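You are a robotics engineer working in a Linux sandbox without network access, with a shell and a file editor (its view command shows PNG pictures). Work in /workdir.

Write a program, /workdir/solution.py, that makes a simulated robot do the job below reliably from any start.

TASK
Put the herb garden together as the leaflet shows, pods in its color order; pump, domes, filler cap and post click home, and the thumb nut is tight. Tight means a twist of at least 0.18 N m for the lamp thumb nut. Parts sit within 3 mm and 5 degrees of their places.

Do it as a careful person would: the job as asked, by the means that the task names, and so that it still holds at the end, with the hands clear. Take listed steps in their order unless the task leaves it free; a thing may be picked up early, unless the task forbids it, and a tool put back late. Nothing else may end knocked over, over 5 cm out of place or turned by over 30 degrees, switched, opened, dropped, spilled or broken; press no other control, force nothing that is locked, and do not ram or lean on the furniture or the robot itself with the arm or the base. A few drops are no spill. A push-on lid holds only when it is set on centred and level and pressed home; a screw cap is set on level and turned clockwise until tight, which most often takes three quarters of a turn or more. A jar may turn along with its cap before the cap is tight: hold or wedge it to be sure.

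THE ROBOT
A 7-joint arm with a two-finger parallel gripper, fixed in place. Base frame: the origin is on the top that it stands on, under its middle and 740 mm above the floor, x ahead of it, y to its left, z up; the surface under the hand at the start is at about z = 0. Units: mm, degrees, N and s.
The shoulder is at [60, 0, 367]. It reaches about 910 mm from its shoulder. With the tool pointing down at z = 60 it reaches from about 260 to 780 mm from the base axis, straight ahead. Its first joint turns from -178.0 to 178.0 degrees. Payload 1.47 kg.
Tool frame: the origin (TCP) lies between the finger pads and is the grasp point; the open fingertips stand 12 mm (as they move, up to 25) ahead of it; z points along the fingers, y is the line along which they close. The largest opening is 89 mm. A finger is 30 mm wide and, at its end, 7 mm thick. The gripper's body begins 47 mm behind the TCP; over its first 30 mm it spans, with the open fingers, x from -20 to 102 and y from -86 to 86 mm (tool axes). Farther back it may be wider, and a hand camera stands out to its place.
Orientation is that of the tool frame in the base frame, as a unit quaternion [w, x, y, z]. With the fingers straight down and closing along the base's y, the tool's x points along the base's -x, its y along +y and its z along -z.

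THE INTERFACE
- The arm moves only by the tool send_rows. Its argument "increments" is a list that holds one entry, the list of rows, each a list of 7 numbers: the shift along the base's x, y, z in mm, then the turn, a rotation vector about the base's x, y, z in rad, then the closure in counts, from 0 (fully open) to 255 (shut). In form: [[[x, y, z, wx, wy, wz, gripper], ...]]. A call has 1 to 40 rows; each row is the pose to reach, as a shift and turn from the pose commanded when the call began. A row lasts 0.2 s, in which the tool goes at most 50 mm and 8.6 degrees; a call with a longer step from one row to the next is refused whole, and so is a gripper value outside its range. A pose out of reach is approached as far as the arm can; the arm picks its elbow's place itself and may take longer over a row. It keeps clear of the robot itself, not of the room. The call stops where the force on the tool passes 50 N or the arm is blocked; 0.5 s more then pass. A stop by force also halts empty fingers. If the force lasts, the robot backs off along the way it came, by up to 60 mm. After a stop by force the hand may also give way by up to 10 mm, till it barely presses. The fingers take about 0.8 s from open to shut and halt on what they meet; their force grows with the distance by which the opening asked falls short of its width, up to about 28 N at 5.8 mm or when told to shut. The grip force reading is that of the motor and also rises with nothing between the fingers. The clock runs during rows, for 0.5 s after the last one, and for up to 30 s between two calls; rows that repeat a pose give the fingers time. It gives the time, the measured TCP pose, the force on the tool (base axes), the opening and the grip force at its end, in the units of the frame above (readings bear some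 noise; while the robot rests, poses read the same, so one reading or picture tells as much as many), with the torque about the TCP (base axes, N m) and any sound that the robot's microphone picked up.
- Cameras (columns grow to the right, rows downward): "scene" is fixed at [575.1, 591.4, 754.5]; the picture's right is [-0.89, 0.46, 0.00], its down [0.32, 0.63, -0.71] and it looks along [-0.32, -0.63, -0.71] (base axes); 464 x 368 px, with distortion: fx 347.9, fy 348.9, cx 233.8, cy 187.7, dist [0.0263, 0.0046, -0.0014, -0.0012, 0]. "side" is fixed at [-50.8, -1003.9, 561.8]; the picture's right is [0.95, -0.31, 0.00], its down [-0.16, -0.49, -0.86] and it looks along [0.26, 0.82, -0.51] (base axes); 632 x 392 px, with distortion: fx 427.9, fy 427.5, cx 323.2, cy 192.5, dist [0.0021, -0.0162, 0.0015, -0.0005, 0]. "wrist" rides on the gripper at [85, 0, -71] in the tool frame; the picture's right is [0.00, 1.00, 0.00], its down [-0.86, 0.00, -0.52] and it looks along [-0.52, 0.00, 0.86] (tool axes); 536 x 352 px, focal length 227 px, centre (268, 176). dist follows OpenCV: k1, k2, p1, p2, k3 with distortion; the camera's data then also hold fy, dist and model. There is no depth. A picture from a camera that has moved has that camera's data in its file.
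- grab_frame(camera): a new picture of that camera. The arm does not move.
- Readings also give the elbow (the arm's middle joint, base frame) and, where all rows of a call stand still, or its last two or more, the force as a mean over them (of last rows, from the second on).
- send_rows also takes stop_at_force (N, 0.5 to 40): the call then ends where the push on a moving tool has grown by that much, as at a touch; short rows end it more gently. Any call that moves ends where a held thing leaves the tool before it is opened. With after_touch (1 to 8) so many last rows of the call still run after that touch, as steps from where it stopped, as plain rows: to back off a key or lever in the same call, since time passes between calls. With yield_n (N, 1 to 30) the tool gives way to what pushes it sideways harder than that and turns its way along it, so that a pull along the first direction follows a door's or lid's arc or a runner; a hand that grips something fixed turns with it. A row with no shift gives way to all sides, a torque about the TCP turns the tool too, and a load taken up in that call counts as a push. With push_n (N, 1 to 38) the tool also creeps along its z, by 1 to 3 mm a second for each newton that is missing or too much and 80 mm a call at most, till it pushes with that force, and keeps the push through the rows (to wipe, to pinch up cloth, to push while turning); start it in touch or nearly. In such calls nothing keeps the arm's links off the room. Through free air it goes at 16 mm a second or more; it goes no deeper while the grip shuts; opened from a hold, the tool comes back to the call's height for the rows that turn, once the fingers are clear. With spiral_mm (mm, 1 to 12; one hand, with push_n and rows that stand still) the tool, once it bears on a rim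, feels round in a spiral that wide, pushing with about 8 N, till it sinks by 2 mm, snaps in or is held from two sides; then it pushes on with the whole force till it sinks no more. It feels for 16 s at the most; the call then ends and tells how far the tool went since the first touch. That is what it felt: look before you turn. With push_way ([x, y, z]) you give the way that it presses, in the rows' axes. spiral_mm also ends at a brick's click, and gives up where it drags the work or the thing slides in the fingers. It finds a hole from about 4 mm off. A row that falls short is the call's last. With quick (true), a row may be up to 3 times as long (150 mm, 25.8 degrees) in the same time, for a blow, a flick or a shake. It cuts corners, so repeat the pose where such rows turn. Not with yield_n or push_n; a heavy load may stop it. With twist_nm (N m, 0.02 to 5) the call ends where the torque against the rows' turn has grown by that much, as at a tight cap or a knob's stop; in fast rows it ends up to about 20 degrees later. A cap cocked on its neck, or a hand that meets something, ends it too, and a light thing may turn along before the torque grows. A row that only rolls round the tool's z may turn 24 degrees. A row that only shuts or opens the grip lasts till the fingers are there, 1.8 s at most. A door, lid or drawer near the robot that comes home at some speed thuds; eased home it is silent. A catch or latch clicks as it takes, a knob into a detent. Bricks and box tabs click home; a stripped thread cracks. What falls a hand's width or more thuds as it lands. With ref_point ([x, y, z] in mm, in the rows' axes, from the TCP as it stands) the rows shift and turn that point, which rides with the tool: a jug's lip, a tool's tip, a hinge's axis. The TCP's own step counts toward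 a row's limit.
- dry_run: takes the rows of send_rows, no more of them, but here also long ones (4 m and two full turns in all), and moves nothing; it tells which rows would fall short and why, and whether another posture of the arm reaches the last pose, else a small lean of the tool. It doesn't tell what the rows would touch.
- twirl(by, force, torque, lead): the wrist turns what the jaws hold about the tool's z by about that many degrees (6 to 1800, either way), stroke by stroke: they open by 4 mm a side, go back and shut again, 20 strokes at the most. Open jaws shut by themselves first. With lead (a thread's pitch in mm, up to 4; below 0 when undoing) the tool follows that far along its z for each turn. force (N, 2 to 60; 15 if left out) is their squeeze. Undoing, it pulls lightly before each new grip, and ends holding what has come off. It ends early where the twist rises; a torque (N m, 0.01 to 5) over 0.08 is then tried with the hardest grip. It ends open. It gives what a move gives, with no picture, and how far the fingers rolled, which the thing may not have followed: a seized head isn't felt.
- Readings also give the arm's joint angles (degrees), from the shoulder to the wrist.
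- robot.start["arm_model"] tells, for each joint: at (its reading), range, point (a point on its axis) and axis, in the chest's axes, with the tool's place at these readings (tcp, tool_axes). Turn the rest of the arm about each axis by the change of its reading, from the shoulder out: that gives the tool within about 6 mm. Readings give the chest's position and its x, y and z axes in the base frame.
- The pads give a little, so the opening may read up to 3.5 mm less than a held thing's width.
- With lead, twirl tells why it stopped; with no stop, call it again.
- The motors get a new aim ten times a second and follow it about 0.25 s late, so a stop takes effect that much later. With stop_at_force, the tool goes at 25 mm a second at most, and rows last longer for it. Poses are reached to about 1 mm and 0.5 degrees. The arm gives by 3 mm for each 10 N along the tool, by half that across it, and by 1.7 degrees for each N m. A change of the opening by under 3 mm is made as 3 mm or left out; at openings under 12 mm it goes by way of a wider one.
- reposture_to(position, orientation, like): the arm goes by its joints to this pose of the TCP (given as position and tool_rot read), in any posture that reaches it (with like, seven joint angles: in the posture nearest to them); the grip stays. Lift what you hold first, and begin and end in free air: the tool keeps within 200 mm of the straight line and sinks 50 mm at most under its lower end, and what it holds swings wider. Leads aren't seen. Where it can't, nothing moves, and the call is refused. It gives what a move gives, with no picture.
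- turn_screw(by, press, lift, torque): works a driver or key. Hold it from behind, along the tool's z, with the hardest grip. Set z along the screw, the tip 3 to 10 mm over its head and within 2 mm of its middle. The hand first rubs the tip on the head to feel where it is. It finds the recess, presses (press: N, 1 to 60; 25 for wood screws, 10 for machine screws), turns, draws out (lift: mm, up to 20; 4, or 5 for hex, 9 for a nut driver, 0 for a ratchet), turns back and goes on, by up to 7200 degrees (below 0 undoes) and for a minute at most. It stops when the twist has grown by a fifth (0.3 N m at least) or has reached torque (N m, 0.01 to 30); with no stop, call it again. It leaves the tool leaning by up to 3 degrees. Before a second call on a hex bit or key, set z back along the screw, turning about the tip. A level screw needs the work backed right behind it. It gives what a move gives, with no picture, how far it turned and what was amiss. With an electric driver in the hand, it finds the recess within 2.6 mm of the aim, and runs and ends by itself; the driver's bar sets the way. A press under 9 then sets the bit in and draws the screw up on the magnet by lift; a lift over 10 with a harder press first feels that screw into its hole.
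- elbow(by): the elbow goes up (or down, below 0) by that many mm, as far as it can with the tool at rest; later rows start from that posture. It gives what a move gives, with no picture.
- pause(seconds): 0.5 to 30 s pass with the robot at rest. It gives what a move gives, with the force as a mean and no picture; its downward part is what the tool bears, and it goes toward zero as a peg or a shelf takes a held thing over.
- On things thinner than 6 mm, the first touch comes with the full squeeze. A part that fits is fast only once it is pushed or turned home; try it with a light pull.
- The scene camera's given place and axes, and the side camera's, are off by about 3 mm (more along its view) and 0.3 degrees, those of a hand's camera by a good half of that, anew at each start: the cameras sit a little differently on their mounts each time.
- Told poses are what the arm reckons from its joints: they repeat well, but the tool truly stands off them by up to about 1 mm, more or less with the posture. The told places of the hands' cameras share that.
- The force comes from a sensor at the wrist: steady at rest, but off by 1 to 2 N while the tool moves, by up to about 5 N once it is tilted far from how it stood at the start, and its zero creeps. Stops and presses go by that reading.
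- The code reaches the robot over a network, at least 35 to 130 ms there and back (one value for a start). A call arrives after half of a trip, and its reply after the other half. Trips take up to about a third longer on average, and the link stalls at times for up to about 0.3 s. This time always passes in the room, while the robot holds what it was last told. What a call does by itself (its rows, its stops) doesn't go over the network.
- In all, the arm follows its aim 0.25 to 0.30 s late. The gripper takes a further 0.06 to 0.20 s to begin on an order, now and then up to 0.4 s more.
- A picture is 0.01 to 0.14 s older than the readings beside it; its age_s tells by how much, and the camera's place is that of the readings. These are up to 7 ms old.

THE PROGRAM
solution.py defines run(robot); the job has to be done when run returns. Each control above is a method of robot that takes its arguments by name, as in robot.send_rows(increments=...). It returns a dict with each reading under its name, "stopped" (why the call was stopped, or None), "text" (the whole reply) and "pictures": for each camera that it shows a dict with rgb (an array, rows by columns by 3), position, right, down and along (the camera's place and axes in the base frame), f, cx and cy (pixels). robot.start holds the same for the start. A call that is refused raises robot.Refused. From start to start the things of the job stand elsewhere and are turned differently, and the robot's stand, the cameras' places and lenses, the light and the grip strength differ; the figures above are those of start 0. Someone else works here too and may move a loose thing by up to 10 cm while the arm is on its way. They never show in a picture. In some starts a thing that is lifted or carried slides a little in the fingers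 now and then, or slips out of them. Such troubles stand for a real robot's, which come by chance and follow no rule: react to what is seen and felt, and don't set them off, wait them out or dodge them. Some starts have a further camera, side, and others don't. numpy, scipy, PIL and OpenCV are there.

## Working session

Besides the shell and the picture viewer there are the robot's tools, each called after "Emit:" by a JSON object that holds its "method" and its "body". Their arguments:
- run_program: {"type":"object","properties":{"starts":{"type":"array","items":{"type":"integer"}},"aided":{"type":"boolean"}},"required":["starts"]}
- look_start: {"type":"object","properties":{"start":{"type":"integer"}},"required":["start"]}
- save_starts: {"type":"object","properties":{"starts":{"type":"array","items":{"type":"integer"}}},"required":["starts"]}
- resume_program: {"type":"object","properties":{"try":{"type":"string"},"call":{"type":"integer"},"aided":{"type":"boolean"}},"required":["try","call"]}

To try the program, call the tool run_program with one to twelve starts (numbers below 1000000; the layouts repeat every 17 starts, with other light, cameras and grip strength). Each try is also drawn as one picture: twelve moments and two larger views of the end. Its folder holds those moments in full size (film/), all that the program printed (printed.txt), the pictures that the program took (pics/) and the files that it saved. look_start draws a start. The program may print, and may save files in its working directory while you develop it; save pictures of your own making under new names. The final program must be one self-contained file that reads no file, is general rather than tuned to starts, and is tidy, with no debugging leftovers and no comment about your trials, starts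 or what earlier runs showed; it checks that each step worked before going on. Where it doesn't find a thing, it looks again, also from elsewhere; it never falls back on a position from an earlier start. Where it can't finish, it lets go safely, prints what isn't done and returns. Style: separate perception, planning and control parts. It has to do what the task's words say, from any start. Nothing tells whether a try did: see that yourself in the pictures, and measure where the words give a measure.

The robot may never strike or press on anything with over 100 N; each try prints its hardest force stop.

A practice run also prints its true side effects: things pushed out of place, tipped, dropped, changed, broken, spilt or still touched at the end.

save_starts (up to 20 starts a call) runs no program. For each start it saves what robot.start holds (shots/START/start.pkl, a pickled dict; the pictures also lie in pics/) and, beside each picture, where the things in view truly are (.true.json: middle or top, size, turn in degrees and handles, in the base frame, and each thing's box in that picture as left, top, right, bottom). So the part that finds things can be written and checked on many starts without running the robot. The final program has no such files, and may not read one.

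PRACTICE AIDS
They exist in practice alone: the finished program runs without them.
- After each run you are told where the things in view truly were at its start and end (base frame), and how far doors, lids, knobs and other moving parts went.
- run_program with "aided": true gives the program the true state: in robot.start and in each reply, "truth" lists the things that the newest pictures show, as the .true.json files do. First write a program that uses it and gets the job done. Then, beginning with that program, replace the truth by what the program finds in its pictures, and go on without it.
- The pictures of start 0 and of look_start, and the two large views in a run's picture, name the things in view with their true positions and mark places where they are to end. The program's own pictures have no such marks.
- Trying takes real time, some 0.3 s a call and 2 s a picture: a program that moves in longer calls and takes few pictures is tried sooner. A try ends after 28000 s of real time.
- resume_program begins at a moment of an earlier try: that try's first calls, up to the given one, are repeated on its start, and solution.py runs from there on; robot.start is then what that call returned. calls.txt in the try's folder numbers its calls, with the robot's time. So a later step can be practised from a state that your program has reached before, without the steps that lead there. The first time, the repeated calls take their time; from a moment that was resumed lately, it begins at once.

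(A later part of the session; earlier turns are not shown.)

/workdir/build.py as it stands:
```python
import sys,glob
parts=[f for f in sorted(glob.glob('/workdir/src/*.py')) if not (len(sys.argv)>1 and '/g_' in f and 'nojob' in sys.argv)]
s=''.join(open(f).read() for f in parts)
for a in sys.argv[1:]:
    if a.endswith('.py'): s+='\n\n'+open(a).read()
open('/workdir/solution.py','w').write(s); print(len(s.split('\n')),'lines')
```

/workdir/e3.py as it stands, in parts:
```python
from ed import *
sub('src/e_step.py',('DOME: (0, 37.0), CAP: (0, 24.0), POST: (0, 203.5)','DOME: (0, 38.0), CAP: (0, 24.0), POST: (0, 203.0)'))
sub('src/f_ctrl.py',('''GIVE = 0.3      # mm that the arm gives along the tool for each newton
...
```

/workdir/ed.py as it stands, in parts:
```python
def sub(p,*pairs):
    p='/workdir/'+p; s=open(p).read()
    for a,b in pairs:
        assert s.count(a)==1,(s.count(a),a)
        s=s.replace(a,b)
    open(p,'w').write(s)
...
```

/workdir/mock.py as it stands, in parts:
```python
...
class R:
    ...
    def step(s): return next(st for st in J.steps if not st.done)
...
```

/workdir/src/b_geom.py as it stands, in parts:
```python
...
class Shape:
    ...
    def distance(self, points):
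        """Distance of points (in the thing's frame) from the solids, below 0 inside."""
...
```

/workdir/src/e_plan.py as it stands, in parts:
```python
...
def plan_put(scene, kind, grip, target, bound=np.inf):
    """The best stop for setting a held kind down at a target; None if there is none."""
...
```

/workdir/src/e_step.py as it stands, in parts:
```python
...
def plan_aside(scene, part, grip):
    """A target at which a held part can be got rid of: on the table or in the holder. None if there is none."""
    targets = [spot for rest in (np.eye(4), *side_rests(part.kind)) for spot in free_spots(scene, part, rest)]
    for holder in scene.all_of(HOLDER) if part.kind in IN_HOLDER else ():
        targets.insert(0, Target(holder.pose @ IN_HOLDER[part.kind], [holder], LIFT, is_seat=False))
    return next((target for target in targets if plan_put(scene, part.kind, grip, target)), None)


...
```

```bash
cd /workdir && cat src/f_ctrl.py src/c_scene.py; cat x_debug.py
```

```text
# =============================================================================
# 4. Control
# =============================================================================

class Trouble(Exception):
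    """A step went otherwise than planned; the job looks again and tries anew."""


class Dropped(Trouble):
    """The part has left the fingers."""


def counts_for(opening):
    """The gripper's closure for an opening."""
    return float(np.interp(opening, (0, 19.6, 36.4, 88.8), (255, 200, 150, 0)))


def stiffness_at(tool):
    """About how hard (N for each mm) the arm presses down; it is much stiffer near its base."""
    return float(np.clip(3.3 * (420 / np.linalg.norm(tool[:2, 3] - SHOULDER[:2])) ** 2, 2.5, 25))


class Arm:
    """The robot's calls, with the readings of the last one."""

    def __init__(self, robot):
        self.robot, self.mount = robot, Mount()
        self.closure = 0.0
        self.held_width = None      # the opening at which a part is held
        self.sounds = []
        self._read(robot.start)

    def _read(self, reply):
        w, x, y, z = reply["tool_rot"]
        self.tool = pose(reply["position"], Rotation.from_quat([x, y, z, w]).as_matrix())
        self.joints = np.array(reply["joint angles"])
        self.opening = reply["gripper_width"]
        self.force, self.stopped = np.array(reply["force"]), reply.get("stopped")
        if reply.get("heard"):
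            self.sounds.append(str(reply["heard"]))
        if self.held_width is not None and self.opening < self.held_width - 2:
            self.held_width = None
            raise Dropped("the part has left the fingers")

    def _call(self, name, **arguments):
        try:
            reply = getattr(self.robot, name)(**arguments)
        except self.robot.Refused as refusal:
            raise Trouble(f"the robot refused a move ({refusal})") from None
        self._read(reply)

    @property
    def clicked(self):
        return any("snap" in sound or "click" in sound for sound in self.sounds)

    def above(self, tool):
        return self.tool[2, 3] - tool[2, 3]

    def picture(self):
        return self.robot.grab_frame(camera="wrist")["pictures"]["wrist"], self.tool, self.opening

    def look(self):
        return View(*self.picture(), self.mount)

    def _rows(self, tools, **options):
        back = self.tool[:3, :3].T
        rows = [[*(tool[:3, 3] - self.tool[:3, 3]), *rotvec(tool[:3, :3] @ back), self.closure] for tool in tools]
        self._call("send_rows", increments=[np.array(rows).tolist()], **options)

    def follow(self, tools, **options):
        """Runs through poses, in as many calls as it takes; tells whether the last one was reached."""
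        tools, misses = list(tools), 0
        while tools:
            tools[:1] = between(self.tool, tools[0], 48, 8.4)
            turns = np.array([np.linalg.norm(rotvec(tool[:3, :3] @ self.tool[:3, :3].T)) for tool in tools[:40]])
            count = int(np.argmax(np.r_[turns > 2.6, True]))
            self._rows(tools[:count], **options)
            missed = not close(self.tool, tools[count - 1], 6)
            misses += missed
            if self.stopped or misses > 1 or not close(self.tool, tools[count - 1], 20):
                return False
            del tools[:count - missed]
        return True

    def glide(self, goal, step=20.0):
        """Goes straight to a pose, a step in each row."""
        if not self.follow(between(self.tool, goal, step)):
            raise Trouble(f"a straight move fell short ({self.stopped})")

    def settle(self, goal):
        """Takes out what is left between the tool and a pose nearby."""
        for _ in range(2):
            if not close(self.tool, goal, 0.35):
                self.glide(goal, 10)

    def feel(self, goal, force, step=4.0):
        """Goes straight to a pose, but stops at a touch; tells whether it got there. A stop counts as a touch
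        once it has come twice at one place."""
        step = min(step, max(16 / stiffness_at(goal), 1.0))
        for _ in range(4):
            before = self.tool
            if self.follow(between(self.tool, goal, step), stop_at_force=force):
                return True
            if close(self.tool, goal, 1) or close(self.tool, before, 1.5):
                break
            step = min(step, 2.0) if close(self.tool, goal, 30) else step
        return close(self.tool, goal, 1)

    def shift(self, by, step=8.0):
        """Moves by an offset, whatever the tool is bearing on."""
        self._rows(between(self.tool, shifted(self.tool, by), step))

    def lean_on(self, force, **options):
        """Keeps a light push straight down for a moment."""
        self._rows([self.tool] * 8, push_n=force, push_way=[0, 0, -1], **options)

    def feel_round(self, unladen):
        """Feels round in a spiral for the hole that the held part has just missed."""
        self.lean_on(9, spiral_mm=5)
        bearing = self.force[2] - unladen[2]
        if bearing > 3:
            self.shift((bearing - 1.5) / stiffness_at(self.tool) * UP)

    def bear_down(self, force, depth, unladen):
        """Presses straight down in small steps, giving way sideways, until it has reached a force or a depth or
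        something clicks; then it takes the push off again."""
        start, asked = self.tool[:3, 3], np.zeros(3)
        for _ in range(24):
            push, moved = self.force - unladen, self.tool[:3, 3] - start
            if self.clicked or push[2] > force - 1.5 or moved[2] < -depth:
                break
            step = np.r_[0.1 * push[:2] - 0.5 * moved[:2], -min(7, force - push[2]) / stiffness_at(self.tool)]
            self.shift(step)
            asked += step
            if self.stopped:
                return
        if asked.any():
            self.shift(self.tool[:3, 3] - start - asked)

    def swing(self, joints):
        """Goes straight by the joints to a posture; where that is refused, rows trace the tool's way."""
        goal = forward(joints)[3]
        x, y, z, w = Rotation.from_matrix(goal[:3, :3]).as_quat().tolist()
        try:
            self._read(self.robot.reposture_to(position=goal[:3, 3].tolist(), orientation=[w, x, y, z],
                                               like=joints.tolist()))
        except self.robot.Refused:
            tools = [self.tool, *(forward(angles)[3] for angles in joint_line(self.joints, joints))]
            self.follow([tool for a, b in zip(tools, tools[1:]) for tool in between(a, b, 40, 8)])
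        if self.stopped or not close(self.tool, goal, 8):
            raise Trouble(f"the arm fell short of its way ({self.stopped})")

    def set_jaws(self, opening):
        self.held_width = None
        closure = 0.0 if opening >= FULL_OPENING else counts_for(opening)
        if closure != self.closure:
            self.closure = closure
            self._rows([self.tool])

    def grasp(self, width, opening=0.0):
        """Shuts the jaws toward an opening, on something of that width."""
        self.set_jaws(opening)
        if not width - 4.5 < self.opening < width + 2:
            raise Trouble(f"the jaws shut to {self.opening:.0f} mm instead of {width:.0f} mm")
        self.held_width = self.opening

    def twirl(self, degrees, torque, lead):
        """Turns what is between the jaws along its thread; tells whether the twist has risen to the torque."""
        self.held_width = None
        self._call("twirl", by=degrees, torque=torque, lead=lead)
        self.closure = counts_for(self.opening)
        return "twist" in str(self.stopped)


# ---- The whole scene --------------------------------------------------------

def table_outline(views):
    """Corners of the wooden top that the views show."""
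    step, line = 10.0, np.arange(-1100.0, 1100.0, 10.0)
    places = np.stack(np.meshgrid(line, line, [0.0]), axis=-1)[:, :, 0]
    wood, seen = np.zeros((2, len(line), len(line)))
    for view in views:
        index = view.index(places)
        wood += view.fit_of(("wood",))[index]
        seen += view.open[index]
    mask = cv2.morphologyEx((wood > 0.5 * seen).astype(np.uint8), cv2.MORPH_OPEN, np.ones((5, 5), np.uint8))
    patches = cv2.findContours(mask, cv2.RETR_EXTERNAL, cv2.CHAIN_APPROX_SIMPLE)[0]
    if not patches:
        return None
    largest = max(map(cv2.contourArea, patches))
    outline = np.vstack([patch for patch in patches if cv2.contourArea(patch) > 0.25 * largest])
    return cv2.boxPoints(cv2.minAreaRect(outline)) * step + line[0]


def sides_of(corners):
    """Middle, inward normal and length of each side of a convex outline."""
    for a, b in zip(corners, np.roll(corners, 1, axis=0)):
        normal = unit(np.array([a[1] - b[1], b[0] - a[0]]))
        yield (a + b) / 2, normal * np.sign((corners.mean(axis=0) - a) @ normal), np.linalg.norm(b - a)


class Scene:
    """What is known of the table: the fixtures, the loose parts, and the parts that are built in."""

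    def __init__(self, outline):
        self.outline = outline
        self.top, self.stand = Thing(TABLE, np.eye(4)), Thing(STAND, np.eye(4))
        long_sides = sorted(sides_of(outline), key=lambda side: -side[2])[:2]
        middle, normal, _ = max(long_sides, key=lambda side: -side[0] @ side[1])
        wall = Thing(WALL, upright(*(middle + 5 * normal), 0, np.degrees(np.arctan2(normal[0], -normal[1]))))
        self.fixtures, self.loose, self.built = [self.top, self.stand, wall], [], []
        self.shunned = []       # tool poses at which something has gone wrong

    @property
    def things(self):
        return self.fixtures + self.loose + self.built

    @property
    def blinds(self):
        """The things that may hide others."""
        return [thing for thing in self.things if thing.kind not in (TABLE, WALL)]

    @property
    def supports(self):
        """The things that loose parts may rest on."""
        return [self.top, *(thing for thing in self.things if thing.kind in (TANK, DECK, LAMP, RACK, HOLDER))]

    def without(self, part):
        """The scene less one part."""
        rest = copy.copy(self)
        rest.loose, rest.built = ([thing for thing in things if thing is not part] for things in (self.loose, self.built))
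        return rest

    def all_of(self, kind):
        return [thing for thing in self.things if thing.kind is kind]

    def first(self, kind):
        return next(iter(self.all_of(kind)), None)

    def lacking(self, kinds=tuple(KIT)):
        return [kind for kind in kinds if len(self.all_of(kind)) < KIT[kind]]

    def add(self, thing):
        if thing.kind is TANK:
            self.built.insert(0, thing)
        else:
            (self.loose if thing.kind.bands else self.fixtures).append(thing)
        if thing.kind is LEAFLET:
            self.fixtures.append(Thing(LEAFLET_PROP, thing.pose @ inverse(LEAFLET.stance)))

    def on_table(self, places, margin=0.0):
        """Which places lie inside the table's outline by at least the margin."""
        return np.all([(places[:, :2] - middle) @ normal > margin for middle, normal, _ in sides_of(self.outline)], axis=0)

    def _unoccupied(self, places):
        free = np.ones(len(places), bool)
        for thing in self.blinds:
            if thing.kind not in (RACK, HOLDER, *IN_HOLDER):
                near = free & (np.linalg.norm(places[:, :2] - thing.middle[:2], axis=1) < thing.kind.radius + 3)
                free[near] = thing.distance(places[near] + 8 * UP) > 3
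        return places[free]

    def vacant(self, places):
        """Those of some places on the table that no known thing stands on."""
        return self._unoccupied(places[self.on_table(places, 5)])

    def landings(self, places):
        """The vacant places, and over the others those on the flat tops that a falling part may stay on."""
        found = [self.vacant(places)]
        for thing in self.supports[1:]:
            middle, half, _ = thing.kind.shape.boxes[0]
            over = (np.abs(carry(inverse(thing.pose), places) - middle) < half)[:, :2].all(axis=1)
            found.append(self._unoccupied(places[over] + (thing.pose[2, 3] + middle[2] + half[2]) * UP))
        return np.vstack(found)


def credible(sighting):
    return sighting.match > 0.5 and sighting.fit.support > 0.3 and sighting.score > 1.08


def clash(a, b):
    """Whether two sightings claim the same room."""
    return any(other.distance(carry(one.pose, one.kind.skin)).min() < -2 for one, other in ((a, b), (b, a)))


def gather(scene, kinds, views, centre=(0, 0, 0), radius=1000.0, fallen=False):
    """Looks for what the scene lacks of some kinds, and adds the most credible sightings. Fallen parts may
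    lie on any side and on top of others."""
    sightings, footing = [], scene.landings if fallen else scene.vacant
    for kind in scene.lacking(kinds):
        count = KIT[kind] - len(scene.all_of(kind)) + 3
        for rest in range(len(kind.rests) if fallen else 1):
            sightings += search(template_of(kind, rest), views, scene.blinds, centre, radius, count, footing)
    added = []
    for sighting in sorted(filter(credible, sightings), key=lambda sighting: -sighting.score):
        if scene.lacking([sighting.thing.kind]) and not any(clash(sighting.thing, thing) for thing in added):
            added.append(sighting.thing)
            scene.add(sighting.thing)
    return sightings


def best_of(kind, frames, views, others):
    """The one of some rough poses at which a kind lies best on the pictures' edges, with its support."""
    things = [Thing(kind, frame) for frame in frames]
    fits = [align([one], views_of(one, views), others, level_frame(one), level_doubt(one, 4, 5)) for one in things]
    return max(((fit.support, thing) for fit, thing in zip(fits, things)), key=lambda pair: pair[0], default=(0, None))


def find_rack(scene, views):
    """Finds the rack, which is as wooden as the table, by its row of dark holes."""
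    holes = [sighting.thing.pose[:2, 3] for sighting in
             search(template_of(RACK_HOLE), views, scene.blinds, (0, 0, 0), 1000, 14, scene.vacant) if sighting.score > 1]
    frames, pitch = [], RACK_PLACES[1] - RACK_PLACES[0]
    for a, b in itertools.combinations(holes, 2):
        if abs(np.linalg.norm(b - a) - pitch) < 4:
            heading = np.degrees(np.arctan2(*(b - a)[::-1]))
            frames += [upright(*a, 0, heading) @ upright(-x, 0) for x in RACK_PLACES[:3]]
    support, rack = best_of(RACK, frames, views, scene.blinds)
    if support > 0.3:
        scene.add(rack)


def find_holder(scene, views, centre=(0, 0, 0), radius=1000.0):
    """Finds the gauge by its orange top, the post by its shiny top nearby, and the holder under the two."""
    best, found, post = 1.3, (), template_of(POST)
    for gauge in search(template_of(GAUGE), views, scene.blinds, centre, radius, 4, scene.vacant)[:2]:
        frames = [gauge.thing.pose @ upright(0, 0, 0, yaw) @ inverse(IN_HOLDER[GAUGE]) for yaw in range(0, 360, 3)]
        places = np.array([frame[:3, 3] for frame in frames])
        matches = post.match(places, 0, post.sights(places, views, scene.blinds))
        frame = frames[matches.argmax()]
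        group = [Thing(HOLDER, frame), Thing(POST, frame @ IN_HOLDER[POST]), gauge.thing]
        fit = align(group, views, scene.blinds, gauge.thing.pose, (1, 1, 0, 0, 0, 6))
        if gauge.score + matches.max() + fit.support > best:
            best, found = gauge.score + matches.max() + fit.support, group
    for thing in found:
        scene.add(thing)


def find_again(scene, group, views, held=()):
    """Follows a rigid group of things that may have been shoved some way; tells whether the views show it."""
    others = [*(thing for thing in scene.blinds if thing not in group), *held]
    centre, best, motion = pose(group[0].middle), 0.33, None
    for (x, y, _), yaw in itertools.product(grid_of(np.zeros(3), 120, 40), (0, -20, 20)):
        start = centre @ upright(x, y, 0, yaw) @ inverse(centre)
        large = [Thing(thing.kind, start @ thing.pose) for thing in group if thing.kind.radius > 60]
        fit = align(large, views, others, level_frame(large[0]), (24, 24, 0, 0, 0, 11))
        if fit.count > 40 and fit.support > best:
            best, motion = fit.support, large[0].pose @ inverse(group[0].pose)
    for thing in group if motion is not None else ():
        thing.pose = motion @ thing.pose
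    return motion is not None


def look_in_holder(scene, views):
    """Finds the gauge or the post back in the holder, wherever that has got to."""
    holder = scene.first(HOLDER)
    inside = [part for part in scene.loose if part.kind in IN_HOLDER and holder.distance(part.pose[None, :3, 3])[0] < 0]
    if find_again(scene, [holder, *inside], views):
        for kind in scene.lacking(IN_HOLDER):
            sighting = sight_again(scene, Thing(kind, holder.pose @ IN_HOLDER[kind]), views, 2.0)
            if present(sighting):
                scene.add(sighting.thing)


def rest_on_rack(scene, part, views):
    """A part that stands in one of the rack's holes stands on the rack's floor."""
    for rack in scene.all_of(RACK):
        if part.pose[2, 3] < 1 and part.stands and rack.distance(part.pose[None, :3, 3] + 15 * UP)[0] < 0:
            part.pose = raised(part.pose, RACK_FLOOR)
            align([part], views_of(part, views), scene.blinds, level_frame(part), level_doubt(part, 5, 0))


def read_order(views, leaflet):
    """The pods' colours from left to right as the leaflet draws them, or None if they can't be made out."""
    shifts = grid_of(np.zeros(3), 7, 1.0)
    spots = carry(leaflet.pose, shifts[:, None, None] + LEAFLET_PODS[:, None] + grid_of(np.zeros(3), 2, 1.0))
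    best, order = 0.45, None
    for view in views:
        index = view.index(spots)
        fits = {colour: view.fit_of((colour,))[index].mean(axis=2) for colour in POD_COLOURS}
        for colours in itertools.permutations(POD_COLOURS):
            each = np.array([fits[colour][:, place] for place, colour in enumerate(colours)])
            score = (0.5 * each.mean(axis=0) + 0.5 * np.sort(each, axis=0)[1]).max()
            if score > best:
                best, order = score, colours
    return order


def read_table(scene, views, centre=(0, 0, 0), radius=1000.0, fallen=False):
    """Adds to the scene what it lacks and the views show within a radius of a centre."""
    gather(scene, LARGE, views, centre, radius)
    if scene.lacking([HOLDER]):
        find_holder(scene, views, centre, radius)
    elif scene.lacking(IN_HOLDER):
        look_in_holder(scene, views)
    known = list(scene.loose)
    gather(scene, (*SMALL, *IN_HOLDER) if fallen else SMALL, views, centre, radius, fallen)
    if scene.lacking([RACK]):
        find_rack(scene, views)
    for part in scene.loose:
        if part not in known:
            rest_on_rack(scene, part, views)


# ---- Measuring again from close by ------------------------------------------

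def match_of(thing, views, others):
    """How well the views' colours fit a thing where it is."""
    rests = thing.kind.rests
    template = template_of(thing.kind, int(np.argmax([rest[2, :3] @ thing.pose[2, :3] for rest in rests])))
    frame = thing.pose @ inverse(template.rest)
    places = frame[None, :3, 3]
    return float(template.match(places, yaw_of(frame), template.sights(places, views, others))[0])


def sight_again(scene, thing, views, shift=4.0):
    """A new sighting of a thing near the place where it is known to be."""
    others, seen = [other for other in scene.blinds if other is not thing], Thing(thing.kind, thing.pose)
    fit = align([seen], views, others, level_frame(seen), level_doubt(seen, shift, shift))
    return Sighting(seen, match_of(seen, views, others), fit)


def present(sighting):
    """Whether a sighting bears out that a thing is where it was thought to be."""
    return sighting.fit.support > (0.25 if sighting.match > 0.6 else 0.42)


def measure_garden(scene, base, point, views, held=(), shift=4.0):
    """Measures the built-in parts as one, then the base that takes the next part at a point.
    Tells whether the views bear out where they are."""
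    others = [*(thing for thing in scene.blinds if thing not in scene.built), *held]
    before = [thing.pose for thing in scene.built]
    fit = align(scene.built, views, others, pose(point), (shift, shift, 0, 0, 0, shift / 3))
    if fit.support < 0.25 or fit.count < 20:
        for thing, frame in zip(scene.built, before):
            thing.pose = frame
        return fit.count < 20
    if base is not scene.built[0]:
        align([base], views, others + scene.built, pose(point), (1, 1, 0, 0, 0, 0.4 if base.kind is DECK else 0))
    return True


def seated(scene, part, views):
    """Whether the views show a built-in part in its seat, and the deck lying level there."""
    measure_garden(scene, scene.built[0], part.middle, views)
    if part.kind is DECK:
        seen = Thing(DECK, part.pose)
        align([seen], views, [thing for thing in scene.blinds if thing is not part], level_frame(seen), (2, 2, 4, 5, 2, 1))
        if lean_of(seen.pose) > 2.2:
            return False
    return present(sight_again(scene, part, views, 2.0))


class Load:
    """A part in the fingers: the pose at which it was gripped, and its edges as the camera saw them then."""

    def __init__(self, part, grip, view, others):
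        self.kind, self.grip, self.attempts = part.kind, grip, 0
        self.in_hand = self.gripped = inverse(view.tool) @ part.pose
        self.gripped[1, 3] -= (self.gripped @ grip.frame)[1, 3]
        seen = self.thing(view.tool)
        align([seen], [view], others, self._pads(view), (1.5, 0.5, 1.5, 0.5, 1.5, 0.5))
        self.likeness = likeness_of(seen, view, others)

    @staticmethod
    def _pads(view):
        """A frame between the pads whose y is the closing line and whose z points up."""
        closing = view.tool[:3, 1]
        across = unit(np.cross(closing, UP))
        return pose(carry(view.tool, (0, 0, 12)), np.c_[across, closing, np.cross(across, closing)])

    def thing(self, tool):
        return Thing(self.kind, tool @ self.in_hand)

    def follow(self, view):
        """Takes in how far the part has slid since it was gripped; a slide that hardly shows is left out."""
        seen, pads = Thing(self.likeness, view.tool @ self.in_hand @ inverse(self.gripped)), self._pads(view)
        fit = align([seen], [view], [], pads, (3, 0.4, 8, 1, 4, 0.3))
        slide, edges = seen.pose @ inverse(view.tool), Edges(view, Thing(self.likeness, view.tool), [])
        pixels = dot(view.project(carry(slide, edges.points)) - edges.pixels, edges.normals)
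        self.in_hand = self.gripped
        if fit.support > 0.3 and np.sqrt(np.mean(pixels ** 2)) > 0.6:
            ray = unit(pads[:3, 3] - view.eye)
            doubtful = np.clip(((slide @ pads)[:3, 3] - pads[:3, 3]) @ ray, -1.2, 1.2) * ray
            self.in_hand = inverse(view.tool) @ shifted(slide, -doubtful) @ view.tool @ self.gripped
import pickle,time as _t
_log=open('log.txt','w',buffering=1); _T0=_t.time(); _N=[0,0.0]
def note(*a):
    with np.printoptions(precision=1,suppress=True,linewidth=200): print('[%4.0f %4.0f]'%(_N[1],_t.time()-_T0),*a,file=_log)
_print=print
def print(*a,**k):
    _print(*a,**k)
    if 'file' not in k: note('PRINT',*a)
def _wrap(owner,name,after=None,before=None):
    f=getattr(owner,name) if owner else globals()[name]
    def g(*a,**k):
        b=before(*a,**k) if before else None
        r=f(*a,**k)
        try:
            if after: after(r,b,*a,**k)
        except Exception as e: note('LOGERR',name,repr(e))
        return r
    setattr(owner,name,g) if owner else globals().__setitem__(name,g)
_TRUTH=[None]; _LAST=[None]; _FS=[]
def _rd(self,reply):
    _N[1]=reply['time']; _LAST[0]=reply; _FS.append(np.round(reply['force']).astype(int).tolist())
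    if reply.get('heard') or (reply.get('stopped') and 'as was asked' not in reply['stopped']): note('   reply',reply.get('heard'),reply.get('stopped'),'w',reply['gripper_width'],np.round(reply['joint angles']) if 'blocked' in str(reply.get('stopped')) else '')
_wrap(Arm,'_read',before=_rd)
_TR=[]
def _pic(r,b,self): _N[0]+=1; _TR.append(('pic',_N[0],self.tool,self.opening,[(t.kind.name,t.pose) for t in (_J[0].scene.things if _J[0].scene else [])],_J[0].load and (_J[0].load.kind.name,_J[0].load.in_hand),self.mount.error,self.mount.balance,_TRUTH[0])); pickle.dump(_TR,open('trace.pkl','wb'))
def _picture(self):
    r=self.robot.grab_frame(camera='wrist'); _TRUTH[0]=r.get('truth'); return r['pictures']['wrist'],self.tool,self.opening
Arm.picture=_picture
_wrap(Arm,'picture',_pic)
_J=[None]
_wrap(Job,'__init__',lambda r,b,self,robot:_J.__setitem__(0,self))
def _st(self): return 'z%.1f F%s w%.1f %s'%(self.tool[2,3],np.round(self.force),self.opening,(self.stopped or '')[16:34])
_wrap(Arm,'feel',lambda r,b,self,goal,*a,**k:note('  feel',r,'off',np.round(self.tool[:3,3]-goal[:3,3],1),_st(self)))
_wrap(Arm,'lean_on',lambda r,b,self,f,*a,**k:note('  push',f,k,'moved',np.round(self.tool[:3,3]-b,1),_st(self)),lambda self,*a,**k:self.tool[:3,3].copy())
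_wrap(Arm,'grasp',lambda r,b,self,*a:note('  grasp',_st(self)))
_wrap(Arm,'twirl',lambda r,b,self,*a:note('  twirl',_st(self),np.round(self.joints),_LAST[0].get('fingers rolled'),_LAST[0].get('torque')))
_wrap(Arm,'swing',lambda r,b,self,j:np.abs(self.joints-j).max()>6 and note('  swing off',np.round(self.joints-j)))
def _sa(r,b,scene,thing,views,*a): note('  sight pic',_N[0],thing.kind.name,'m%.2f s%.2f n%d'%(r.match,r.fit.support,r.fit.count),'d',np.round(r.thing.middle-thing.middle,1)[:2],'%.1f'%wrap(yaw_of(r.thing.pose)-yaw_of(thing.pose)))
_wrap(None,'sight_again',_sa)
_AL=[None]
_wrap(None,'align',lambda r,b,things,*a:len(_AL)<2 and _AL.append(r))
def _mb(sc,base,*a): del _AL[1:]; return (sc.built[0].pose,base.pose)
_wrap(None,'measure_garden',lambda r,b,sc,base,p,*a:note('  garden pic',_N[0],r,'s%.2f n%d'%(_AL[1].support,_AL[1].count),'tank',np.round(carry(sc.built[0].pose@inverse(b[0]),p)-p,1)[:2],'%.1f'%wrap(yaw_of(sc.built[0].pose)-yaw_of(b[0])),'base',np.round(carry(base.pose@inverse(b[1]),p)-p,1)[:2]),_mb)
def _fo(r,b,self,view):
    d=view.tool@self.in_hand; e=view.tool@self.gripped
    note('  slide',np.round(d[:3,3]-e[:3,3],1),np.round(np.degrees(rotvec(d[:3,:3]@e[:3,:3].T)),1),'s%.2f n%d'%(_AL[1].support,_AL[1].count))
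_wrap(Load,'follow',_fo,lambda *a:_AL.__delitem__(slice(1,None)))
_wrap(None,'plan_step',lambda r,b,sc,step:note('plan',step.name,r and ('%.1f tilt %d at'%(r.strain,round(180-lean_of(r.grip.frame))),np.round(r.part.middle[:2]).tolist(),'' if r.target.is_seat else 'stage lean %d'%lean_of(r.target.pose),'lean %d'%lean_of(r.part.pose))))
def _sv(r,b,self):
    sc=self.scene; note('survey',_N[0],'pics lack',[k.name for k in sc.lacking()],[s.name for s in self.steps[6:10]],'mount',np.round(self.arm.mount.error,2).tolist())
    pickle.dump((sc.outline,[(t.kind.name,t.pose) for t in sc.things if t.kind in KIT]),open('scene.pkl','wb'))
_wrap(Job,'survey',_sv)
_wrap(Job,'press',before=lambda self,step:note(' press',step.name))
_wrap(Job,'look_for',lambda r,b,self,k:note(' looked; lack',[k.name for k in self.scene.lacking()]),lambda self,k:note(' look_for',k.name,self.lost_at))
_wrap(Arm,'bear_down',lambda r,b,self,f,*a:note('  bear',f,'k%.1f'%stiffness_at(self.tool),'moved',np.round(self.tool[:3,3]-b,1),str(_FS).replace(' ','')),lambda self,*a:(_FS.clear(),self.tool[:3,3].copy())[1])
_wrap(None,'find_again',lambda r,b,sc,g,*a:note('  find_again',g[0].kind.name,r,np.round(g[0].middle-b,1)),lambda sc,g,*a:g[0].middle)
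def _ga(r,b,sc,kinds,views,c=None,rad=None,fallen=False):
    for s in sorted(r,key=lambda s:-s.score)[:3] if fallen else (): note('   cand pic',_N[0],s.thing.kind.name,'m%.2f s%.2f'%(s.match,s.fit.support),np.round(s.thing.middle),'lean %d'%lean_of(s.thing.pose),s.thing in sc.loose)
_wrap(None,'gather',_ga)
_wrap(Job,'touch_top',lambda r,b,self,step,*a:note('  top %.1f'%r,step.fast))
class _Robot:
    def __init__(s,r): s.r=r
    def __getattr__(s,n):
        f=getattr(s.r,n)
        if n!='reposture_to': return f
        def g(**k):
            try: return f(**k)
            except s.r.Refused as e: note('   refused',str(e)[:160],np.round(_J[0].arm.joints),np.round(k['like'])); raise
        return g
_run=run
def run(robot):
    import traceback
    try: _run(_Robot(robot))
    except Exception: note('CRASH',traceback.format_exc()); _print('CRASH')
```

```bash
cd /workdir && cat mock.py; grep -n "no free way" /tmp/mk/log9.txt | head -3; tail -40 /tmp/mk/log9.txt | cut -c1-200
```

```text
"""kinematic mock: python3 mock.py layout [fault ...]; fault = drop:kind:rest | proud:kind | block:kind | jam"""
import sys,os,pickle,glob
os.makedirs('/tmp/mk',exist_ok=True); os.chdir('/tmp/mk')
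exec(''.join(open(f).read() for f in sorted(glob.glob('/workdir/src/*.py'))))
KINDS={k.name:k for k in KIT}
def scene_of(n):
    outline,things=pickle.load(open(f'/workdir/sc/{n%17}.pkl','rb')); sc=Scene(outline)
    for name,p in things: sc.add(Thing(KINDS[name],p))
    return sc
F=[f.replace('_',' ').split(':') for f in sys.argv[2:]]; TRUE=scene_of(int(sys.argv[1]))
def fault(a,k=None):
    for f in F:
        if f[0]==a and (k is None or f[1]==k.name): F.remove(f); return f
class R:
    class Refused(Exception): pass
    def __init__(s):
        s.tool=tool_pose((400,-100,330),90); s.w=88.8; s.c=0; s.held=None; s.t=0; s.parts=TRUE.loose; s.turns=0; s.fast=[]; s.start=s.rep()
    def rep(s,stopped=None,heard=None,f=0):
        x,y,z,w=Rotation.from_matrix(s.tool[:3,:3]).as_quat(); j=easiest_posture(s.tool)[1]; s.j=j if j is not None else s.j; s.t+=1
        if s.held: s.held[0].pose=s.tool@s.held[1]
        return {'time':s.t,'tool_rot':[w,x,y,z],'position':s.tool[:3,3].tolist(),'joint angles':s.j,'gripper_width':s.w,'force':[0,0,f],'stopped':stopped,'heard':heard}
    def step(s): return next(st for st in J.steps if not st.done)
    def floor(s):
        if s.held:
            p=Thing(s.held[0].kind,s.tool@s.held[1]); t=s.step().target.pose
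            low=p.pose[2,3]-t[2,3]-(10 if p.kind is NUT else 1.4*(p.kind in CLICKING)) if apart(p.pose,t)<5 else carry(p.pose,p.kind.skin)[:,2].min()
            return s.tool[2,3]-low+(20 if getattr(s,'blocked',0) and apart(p.pose,t)<5 else 0)
        for p in s.parts:
            tip=carry(s.tool,(0,0,fingertip(s.w)))
            if s.w<15 and p.kind is s.step().kind and p.kind in CROWNS and np.linalg.norm(tip[:2]-p.pose[:2,3])<20: return s.tool[2,3]-(tip[2]-abs(s.tool[2,0])*14-p.pose[2,3]-CROWNS[p.kind][1])
        return -1e9
    def send_rows(s,increments,stop_at_force=None,**k):
        rows=np.array(increments[0]); assert 1<=len(rows)<=40; T=s.tool; c=rows[-1,6]
        d=np.diff(np.vstack([np.zeros(6),rows[:,:6]]),axis=0); assert np.linalg.norm(d[:,:3],axis=1).max()<=50 and np.degrees(np.linalg.norm(d[:,3:],axis=1)).max()<12
        if c!=s.c:
            s.c=c; s.w=float(np.interp(c,(0,150,200,255),(88.8,36.4,19.6,0)))
            if s.held and s.w>s.held[2]:
                if fault('proud',s.held[0].kind): s.held[0].pose=raised(s.held[0].pose,8)
                s.held=None; s.blocked=0
            elif c in (255,counts_for(42)):
                for p in s.parts:
                    if p.distance(np.array([carry(s.tool,(0,0,z)) for z in (5,10,15,20)])).min()<9 and s.tool[2,3]<carry(p.pose,p.kind.skin)[:,2].max()+20: s.w=G[0].width-1; s.held=(p,inverse(s.tool)@p.pose,s.w); s.blocked=fault('block',p.kind)
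        fl=s.floor(); s.tool=pose(T[:3,3]+rows[-1,:3],cv2.Rodrigues(rows[-1,3:6])[0]@T[:3,:3])
        if s.held and rows[-1,2]>50:
            f=fault('drop',s.held[0].kind)
            if f: p=s.held[0]; p.pose=free_spots(TRUE,p,p.kind.rests[int(f[2])])[1].pose; s.held=None; s.w=0; return s.rep('held thing left')
        if s.tool[2,3]<fl-1e-6:
            s.tool[2,3]=fl
            if stop_at_force: return s.rep('the force changed by as much as was asked')
            st=s.step()
            if st.kind in CLICKING and not getattr(s,'blocked',0) and (not s.held or st.kind is not DOME): return s.rep(None,'snap')
            return s.rep(f=50)
        return s.rep()
    def reposture_to(s,position,orientation,like): s.tool=forward(np.array(like))[3]; return s.rep()
    def grab_frame(s,camera): return {'pictures':{'wrist':None}}
    def twirl(s,by,torque,lead):
        p=s.held[0] if s.held else next(p for p in s.parts if p.kind is NUT); s.held=None; s.w=44; s.c=counts_for(44); s.turns=max(0,s.turns+by)
        p.pose=raised(s.step().target.pose,max(0,10-s.turns/180))
        return s.rep('twist rose' if s.turns>=1800 or fault('jam') else 'no room' if fault('room') else None)
class View:
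    def __init__(s,pic,tool,opening,mount): s.tool=tool
def sight_again(scene,thing,views,shift=4):
    ok=any(p.kind is thing.kind and np.linalg.norm(p.middle-thing.middle)<5 for p in ROB.parts); return Sighting(Thing(thing.kind,thing.pose),ok*1.,Fit(ok*1.,50))
def align(*a): return Fit(1,50)
def likeness_of(*a): return None
Load.follow=lambda s,v:None
def read_table(scene,views,*a,**k):
    for p in ROB.parts:
        if scene.lacking([p.kind]) and not any(t.kind is p.kind and np.linalg.norm(p.middle-t.middle)<15 for t in scene.things): scene.add(Thing(p.kind,p.pose))
def find_again(*a): return True
def _survey(self):
    global J; J=self; self.scene=scene_of(int(sys.argv[1])); self.steps=leaflet_steps(self.scene.first(TANK),POD_COLOURS)
Job.survey=_survey
G=[None]; _tk=Job.take
def _take(self,t,**k): G[0]=t.grip; return _tk(self,t,**k)
Job.take=_take
exec(open('/workdir/x_debug.py').read().replace("_log=open('log.txt'","_log=open('log%s.txt'%sys.argv[1]").replace("; pickle.dump(_TR,open('trace.pkl','wb'))",""))
ROB=R(); run(ROB)
157:[ 241   23] PRINT dome 1: there is no free way
158:[ 241   30] PRINT dome 1: there is no free way
159:[ 241   35] PRINT dome 1: there is no free way
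[ 202   15]   sight pic 52 red pod m1.00 s1.00 n50 d [0. 0.] 0.0
[ 204   15]   feel True off [0. 0. 0.] z81.2 F[0 0 0] w46.0 
[ 205   15]   grasp z81.2 F[0 0 0] w29.0 
[ 207   15] LOGERR follow IndexError('list index out of range')
[ 207   15]   garden pic 54 True s1.00 n50 tank [0. 0.] 0.0 base [ 0. -0.]
[ 209   15]   feel True off [0. 0. 0.] z192.7 F[0 0 0] w29.0 
[ 211   15]   feel False off [0. 0. 3.] z135.2 F[0 0 0] w29.0 d by as much as wa
[ 213   15]   garden pic 55 True s1.00 n50 tank [0. 0.] 0.0 base [0. 0.]
[ 213   15]   sight pic 55 red pod m1.00 s1.00 n50 d [0. 0.] 0.0
[ 213   16] plan dome 1 ('0.1 tilt 0 at', [470.0, 168.0], '', 'lean 0')
[ 216   16]   sight pic 56 dome m1.00 s1.00 n50 d [0. 0.] 0.0
[ 218   16]   feel True off [0. 0. 0.] z29.1 F[0 0 0] w63.0 
[ 219   16]   grasp z29.1 F[0 0 0] w46.0 
[ 224   17] LOGERR follow IndexError('list index out of range')
[ 224   17]   garden pic 58 True s1.00 n50 tank [-0.  0.] 0.0 base [0. 0.]
[ 226   17]   feel True off [0. 0. 0.] z151.1 F[0 0 0] w46.0 
[ 228   17]   feel False off [0.  0.  4.4] z125.5 F[0 0 0] w46.0 d by as much as wa
[ 230   17]   bear 8.0 k5.9 moved [0.  0.  1.2] [[0,0,50],[0,0,0]]
[ 232   17]   garden pic 59 True s1.00 n50 tank [-0.  0.] 0.0 base [-0.  0.]
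[ 232   17]   sight pic 59 dome m0.00 s0.00 n50 d [0. 0.] 0.0
[ 235   17]   garden pic 61 True s1.00 n50 tank [-0.  0.] 0.0 base [-0.  0.]
[ 235   17]   sight pic 61 dome m0.00 s0.00 n50 d [0. 0.] 0.0
[ 235   17] PRINT dome 1: the part is not seen in its seat
[ 239   18]   feel True off [0. 0. 0.] z128.6 F[0 0 0] w63.0 
[ 240   18]   grasp z169.6 F[ 0  0 50] w46.0 
[ 241   23] PRINT dome 1: there is no free way
[ 241   30] PRINT dome 1: there is no free way
[ 241   35] PRINT dome 1: there is no free way
[ 241   39] PRINT dome 1: there is no free way
[ 241   46] PRINT dome 1: there is no free way
[ 241   51] PRINT dome 1: there is no free way
[ 241   55] PRINT dome 1: there is no free way
[ 241   60] PRINT dome 1: there is no free way
[ 241   68] PRINT dome 1: there is no free way
[ 241   75] PRINT dome 1: there is no free way
[ 241   84] PRINT dome 1: there is no free way
[ 241   89] PRINT standing down: there is no free way
[ 241   94] PRINT standing down: there is no free way
[ 241   99] PRINT standing down: there is no free way
[ 241   99] PRINT Not done: dome 1, dome 2, dome 3, dome 4, gauge, filler cap, post, lamp, thumb nut.
```

```bash
cd /workdir && cat ed.py | head -30; python3 - <<'E'
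from ed import *
sub('src/e_step.py',("    return next((target for target in targets if plan_put(scene, part.kind, grip, target)), None)",
"    return next((target for bound in (2.4, np.inf) for target in targets\n                 if plan_put(scene, part.kind, grip, target, bound)), None)"))
sub('mock.py',("                    if p.distance(np.array","                    if p.kind is s.step().kind and p.distance(np.array"))
E
python3 mock.py 9 proud:dome block:green_pod jam drop:basket:1 drop:filler_cap:2 | tail -20; python3 build.py x_debug.py
```

```text
def sub(p,*pairs):
    p='/workdir/'+p; s=open(p).read()
    for a,b in pairs:
        assert s.count(a)==1,(s.count(a),a)
        s=s.replace(a,b)
    open(p,'w').write(s)
def cut(p,a,b,new):
    p='/workdir/'+p; s=open(p).read(); i=s.index(a); j=s.index(b,i) if b else len(s); open(p,'w').write(s[:i]+new+s[j:])
Still running in the background as job /tmp/bash_jobs.1000/cd512d670d48 (pid 7305).
```

```bash
cd /workdir && tail -20 /tmp/mk/log9.txt | cut -c1-200; grep PRINT /tmp/mk/log9.txt
```

```text
[ 383  274] plan filler cap None
[ 383  274] PRINT filler cap: no part for it can be found and reached
[ 383  274]  look_for filler cap [ 184.  -471.2   12. ]
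[ 385  274]  looked; lack []
[ 385  336] plan filler cap None
[ 385  336] PRINT filler cap: no part for it can be found and reached
[ 385  336]  look_for filler cap [ 184.  -471.2   12. ]
[ 387  336]  looked; lack []
[ 387  400] plan filler cap None
[ 387  400] PRINT filler cap: no part for it can be found and reached
[ 387  400]  look_for filler cap [ 184.  -471.2   12. ]
[ 389  400]  looked; lack []
[ 389  462] plan filler cap None
[ 389  462] PRINT filler cap: no part for it can be found and reached
[ 389  462]  look_for filler cap [ 184.  -471.2   12. ]
[ 391  462]  looked; lack []
[ 391  524] plan filler cap None
[ 391  524] PRINT filler cap: no part for it can be found and reached
[ 391  524]  look_for filler cap [ 184.  -471.2   12. ]
[ 393  524]  looked; lack []
[  43    2] PRINT basket 1: the part has left the fingers
[ 136    8] PRINT green pod: the part stops 21 mm above its seat
[ 146    8] PRINT green pod: the part stops 21 mm above its seat
[ 235   15] PRINT dome 1: the part is not seen in its seat
[ 374   26] PRINT filler cap: the part has left the fingers
[ 377   95] PRINT filler cap: no part for it can be found and reached
[ 379  155] PRINT filler cap: no part for it can be found and reached
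[ 381  215] PRINT filler cap: no part for it can be found and reached
[ 383  274] PRINT filler cap: no part for it can be found and reached
[ 385  336] PRINT filler cap: no part for it can be found and reached
[ 387  400] PRINT filler cap: no part for it can be found and reached
[ 389  462] PRINT filler cap: no part for it can be found and reached
[ 391  524] PRINT filler cap: no part for it can be found and reached
```

```bash
cd /workdir && pkill -f mock.py; sleep 2; python3 build.py x_debug.py; ls -la solution.py
```

```text
2557 lines
-rw-r--r-- 1 agent agent 124982 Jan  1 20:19 solution.py
```

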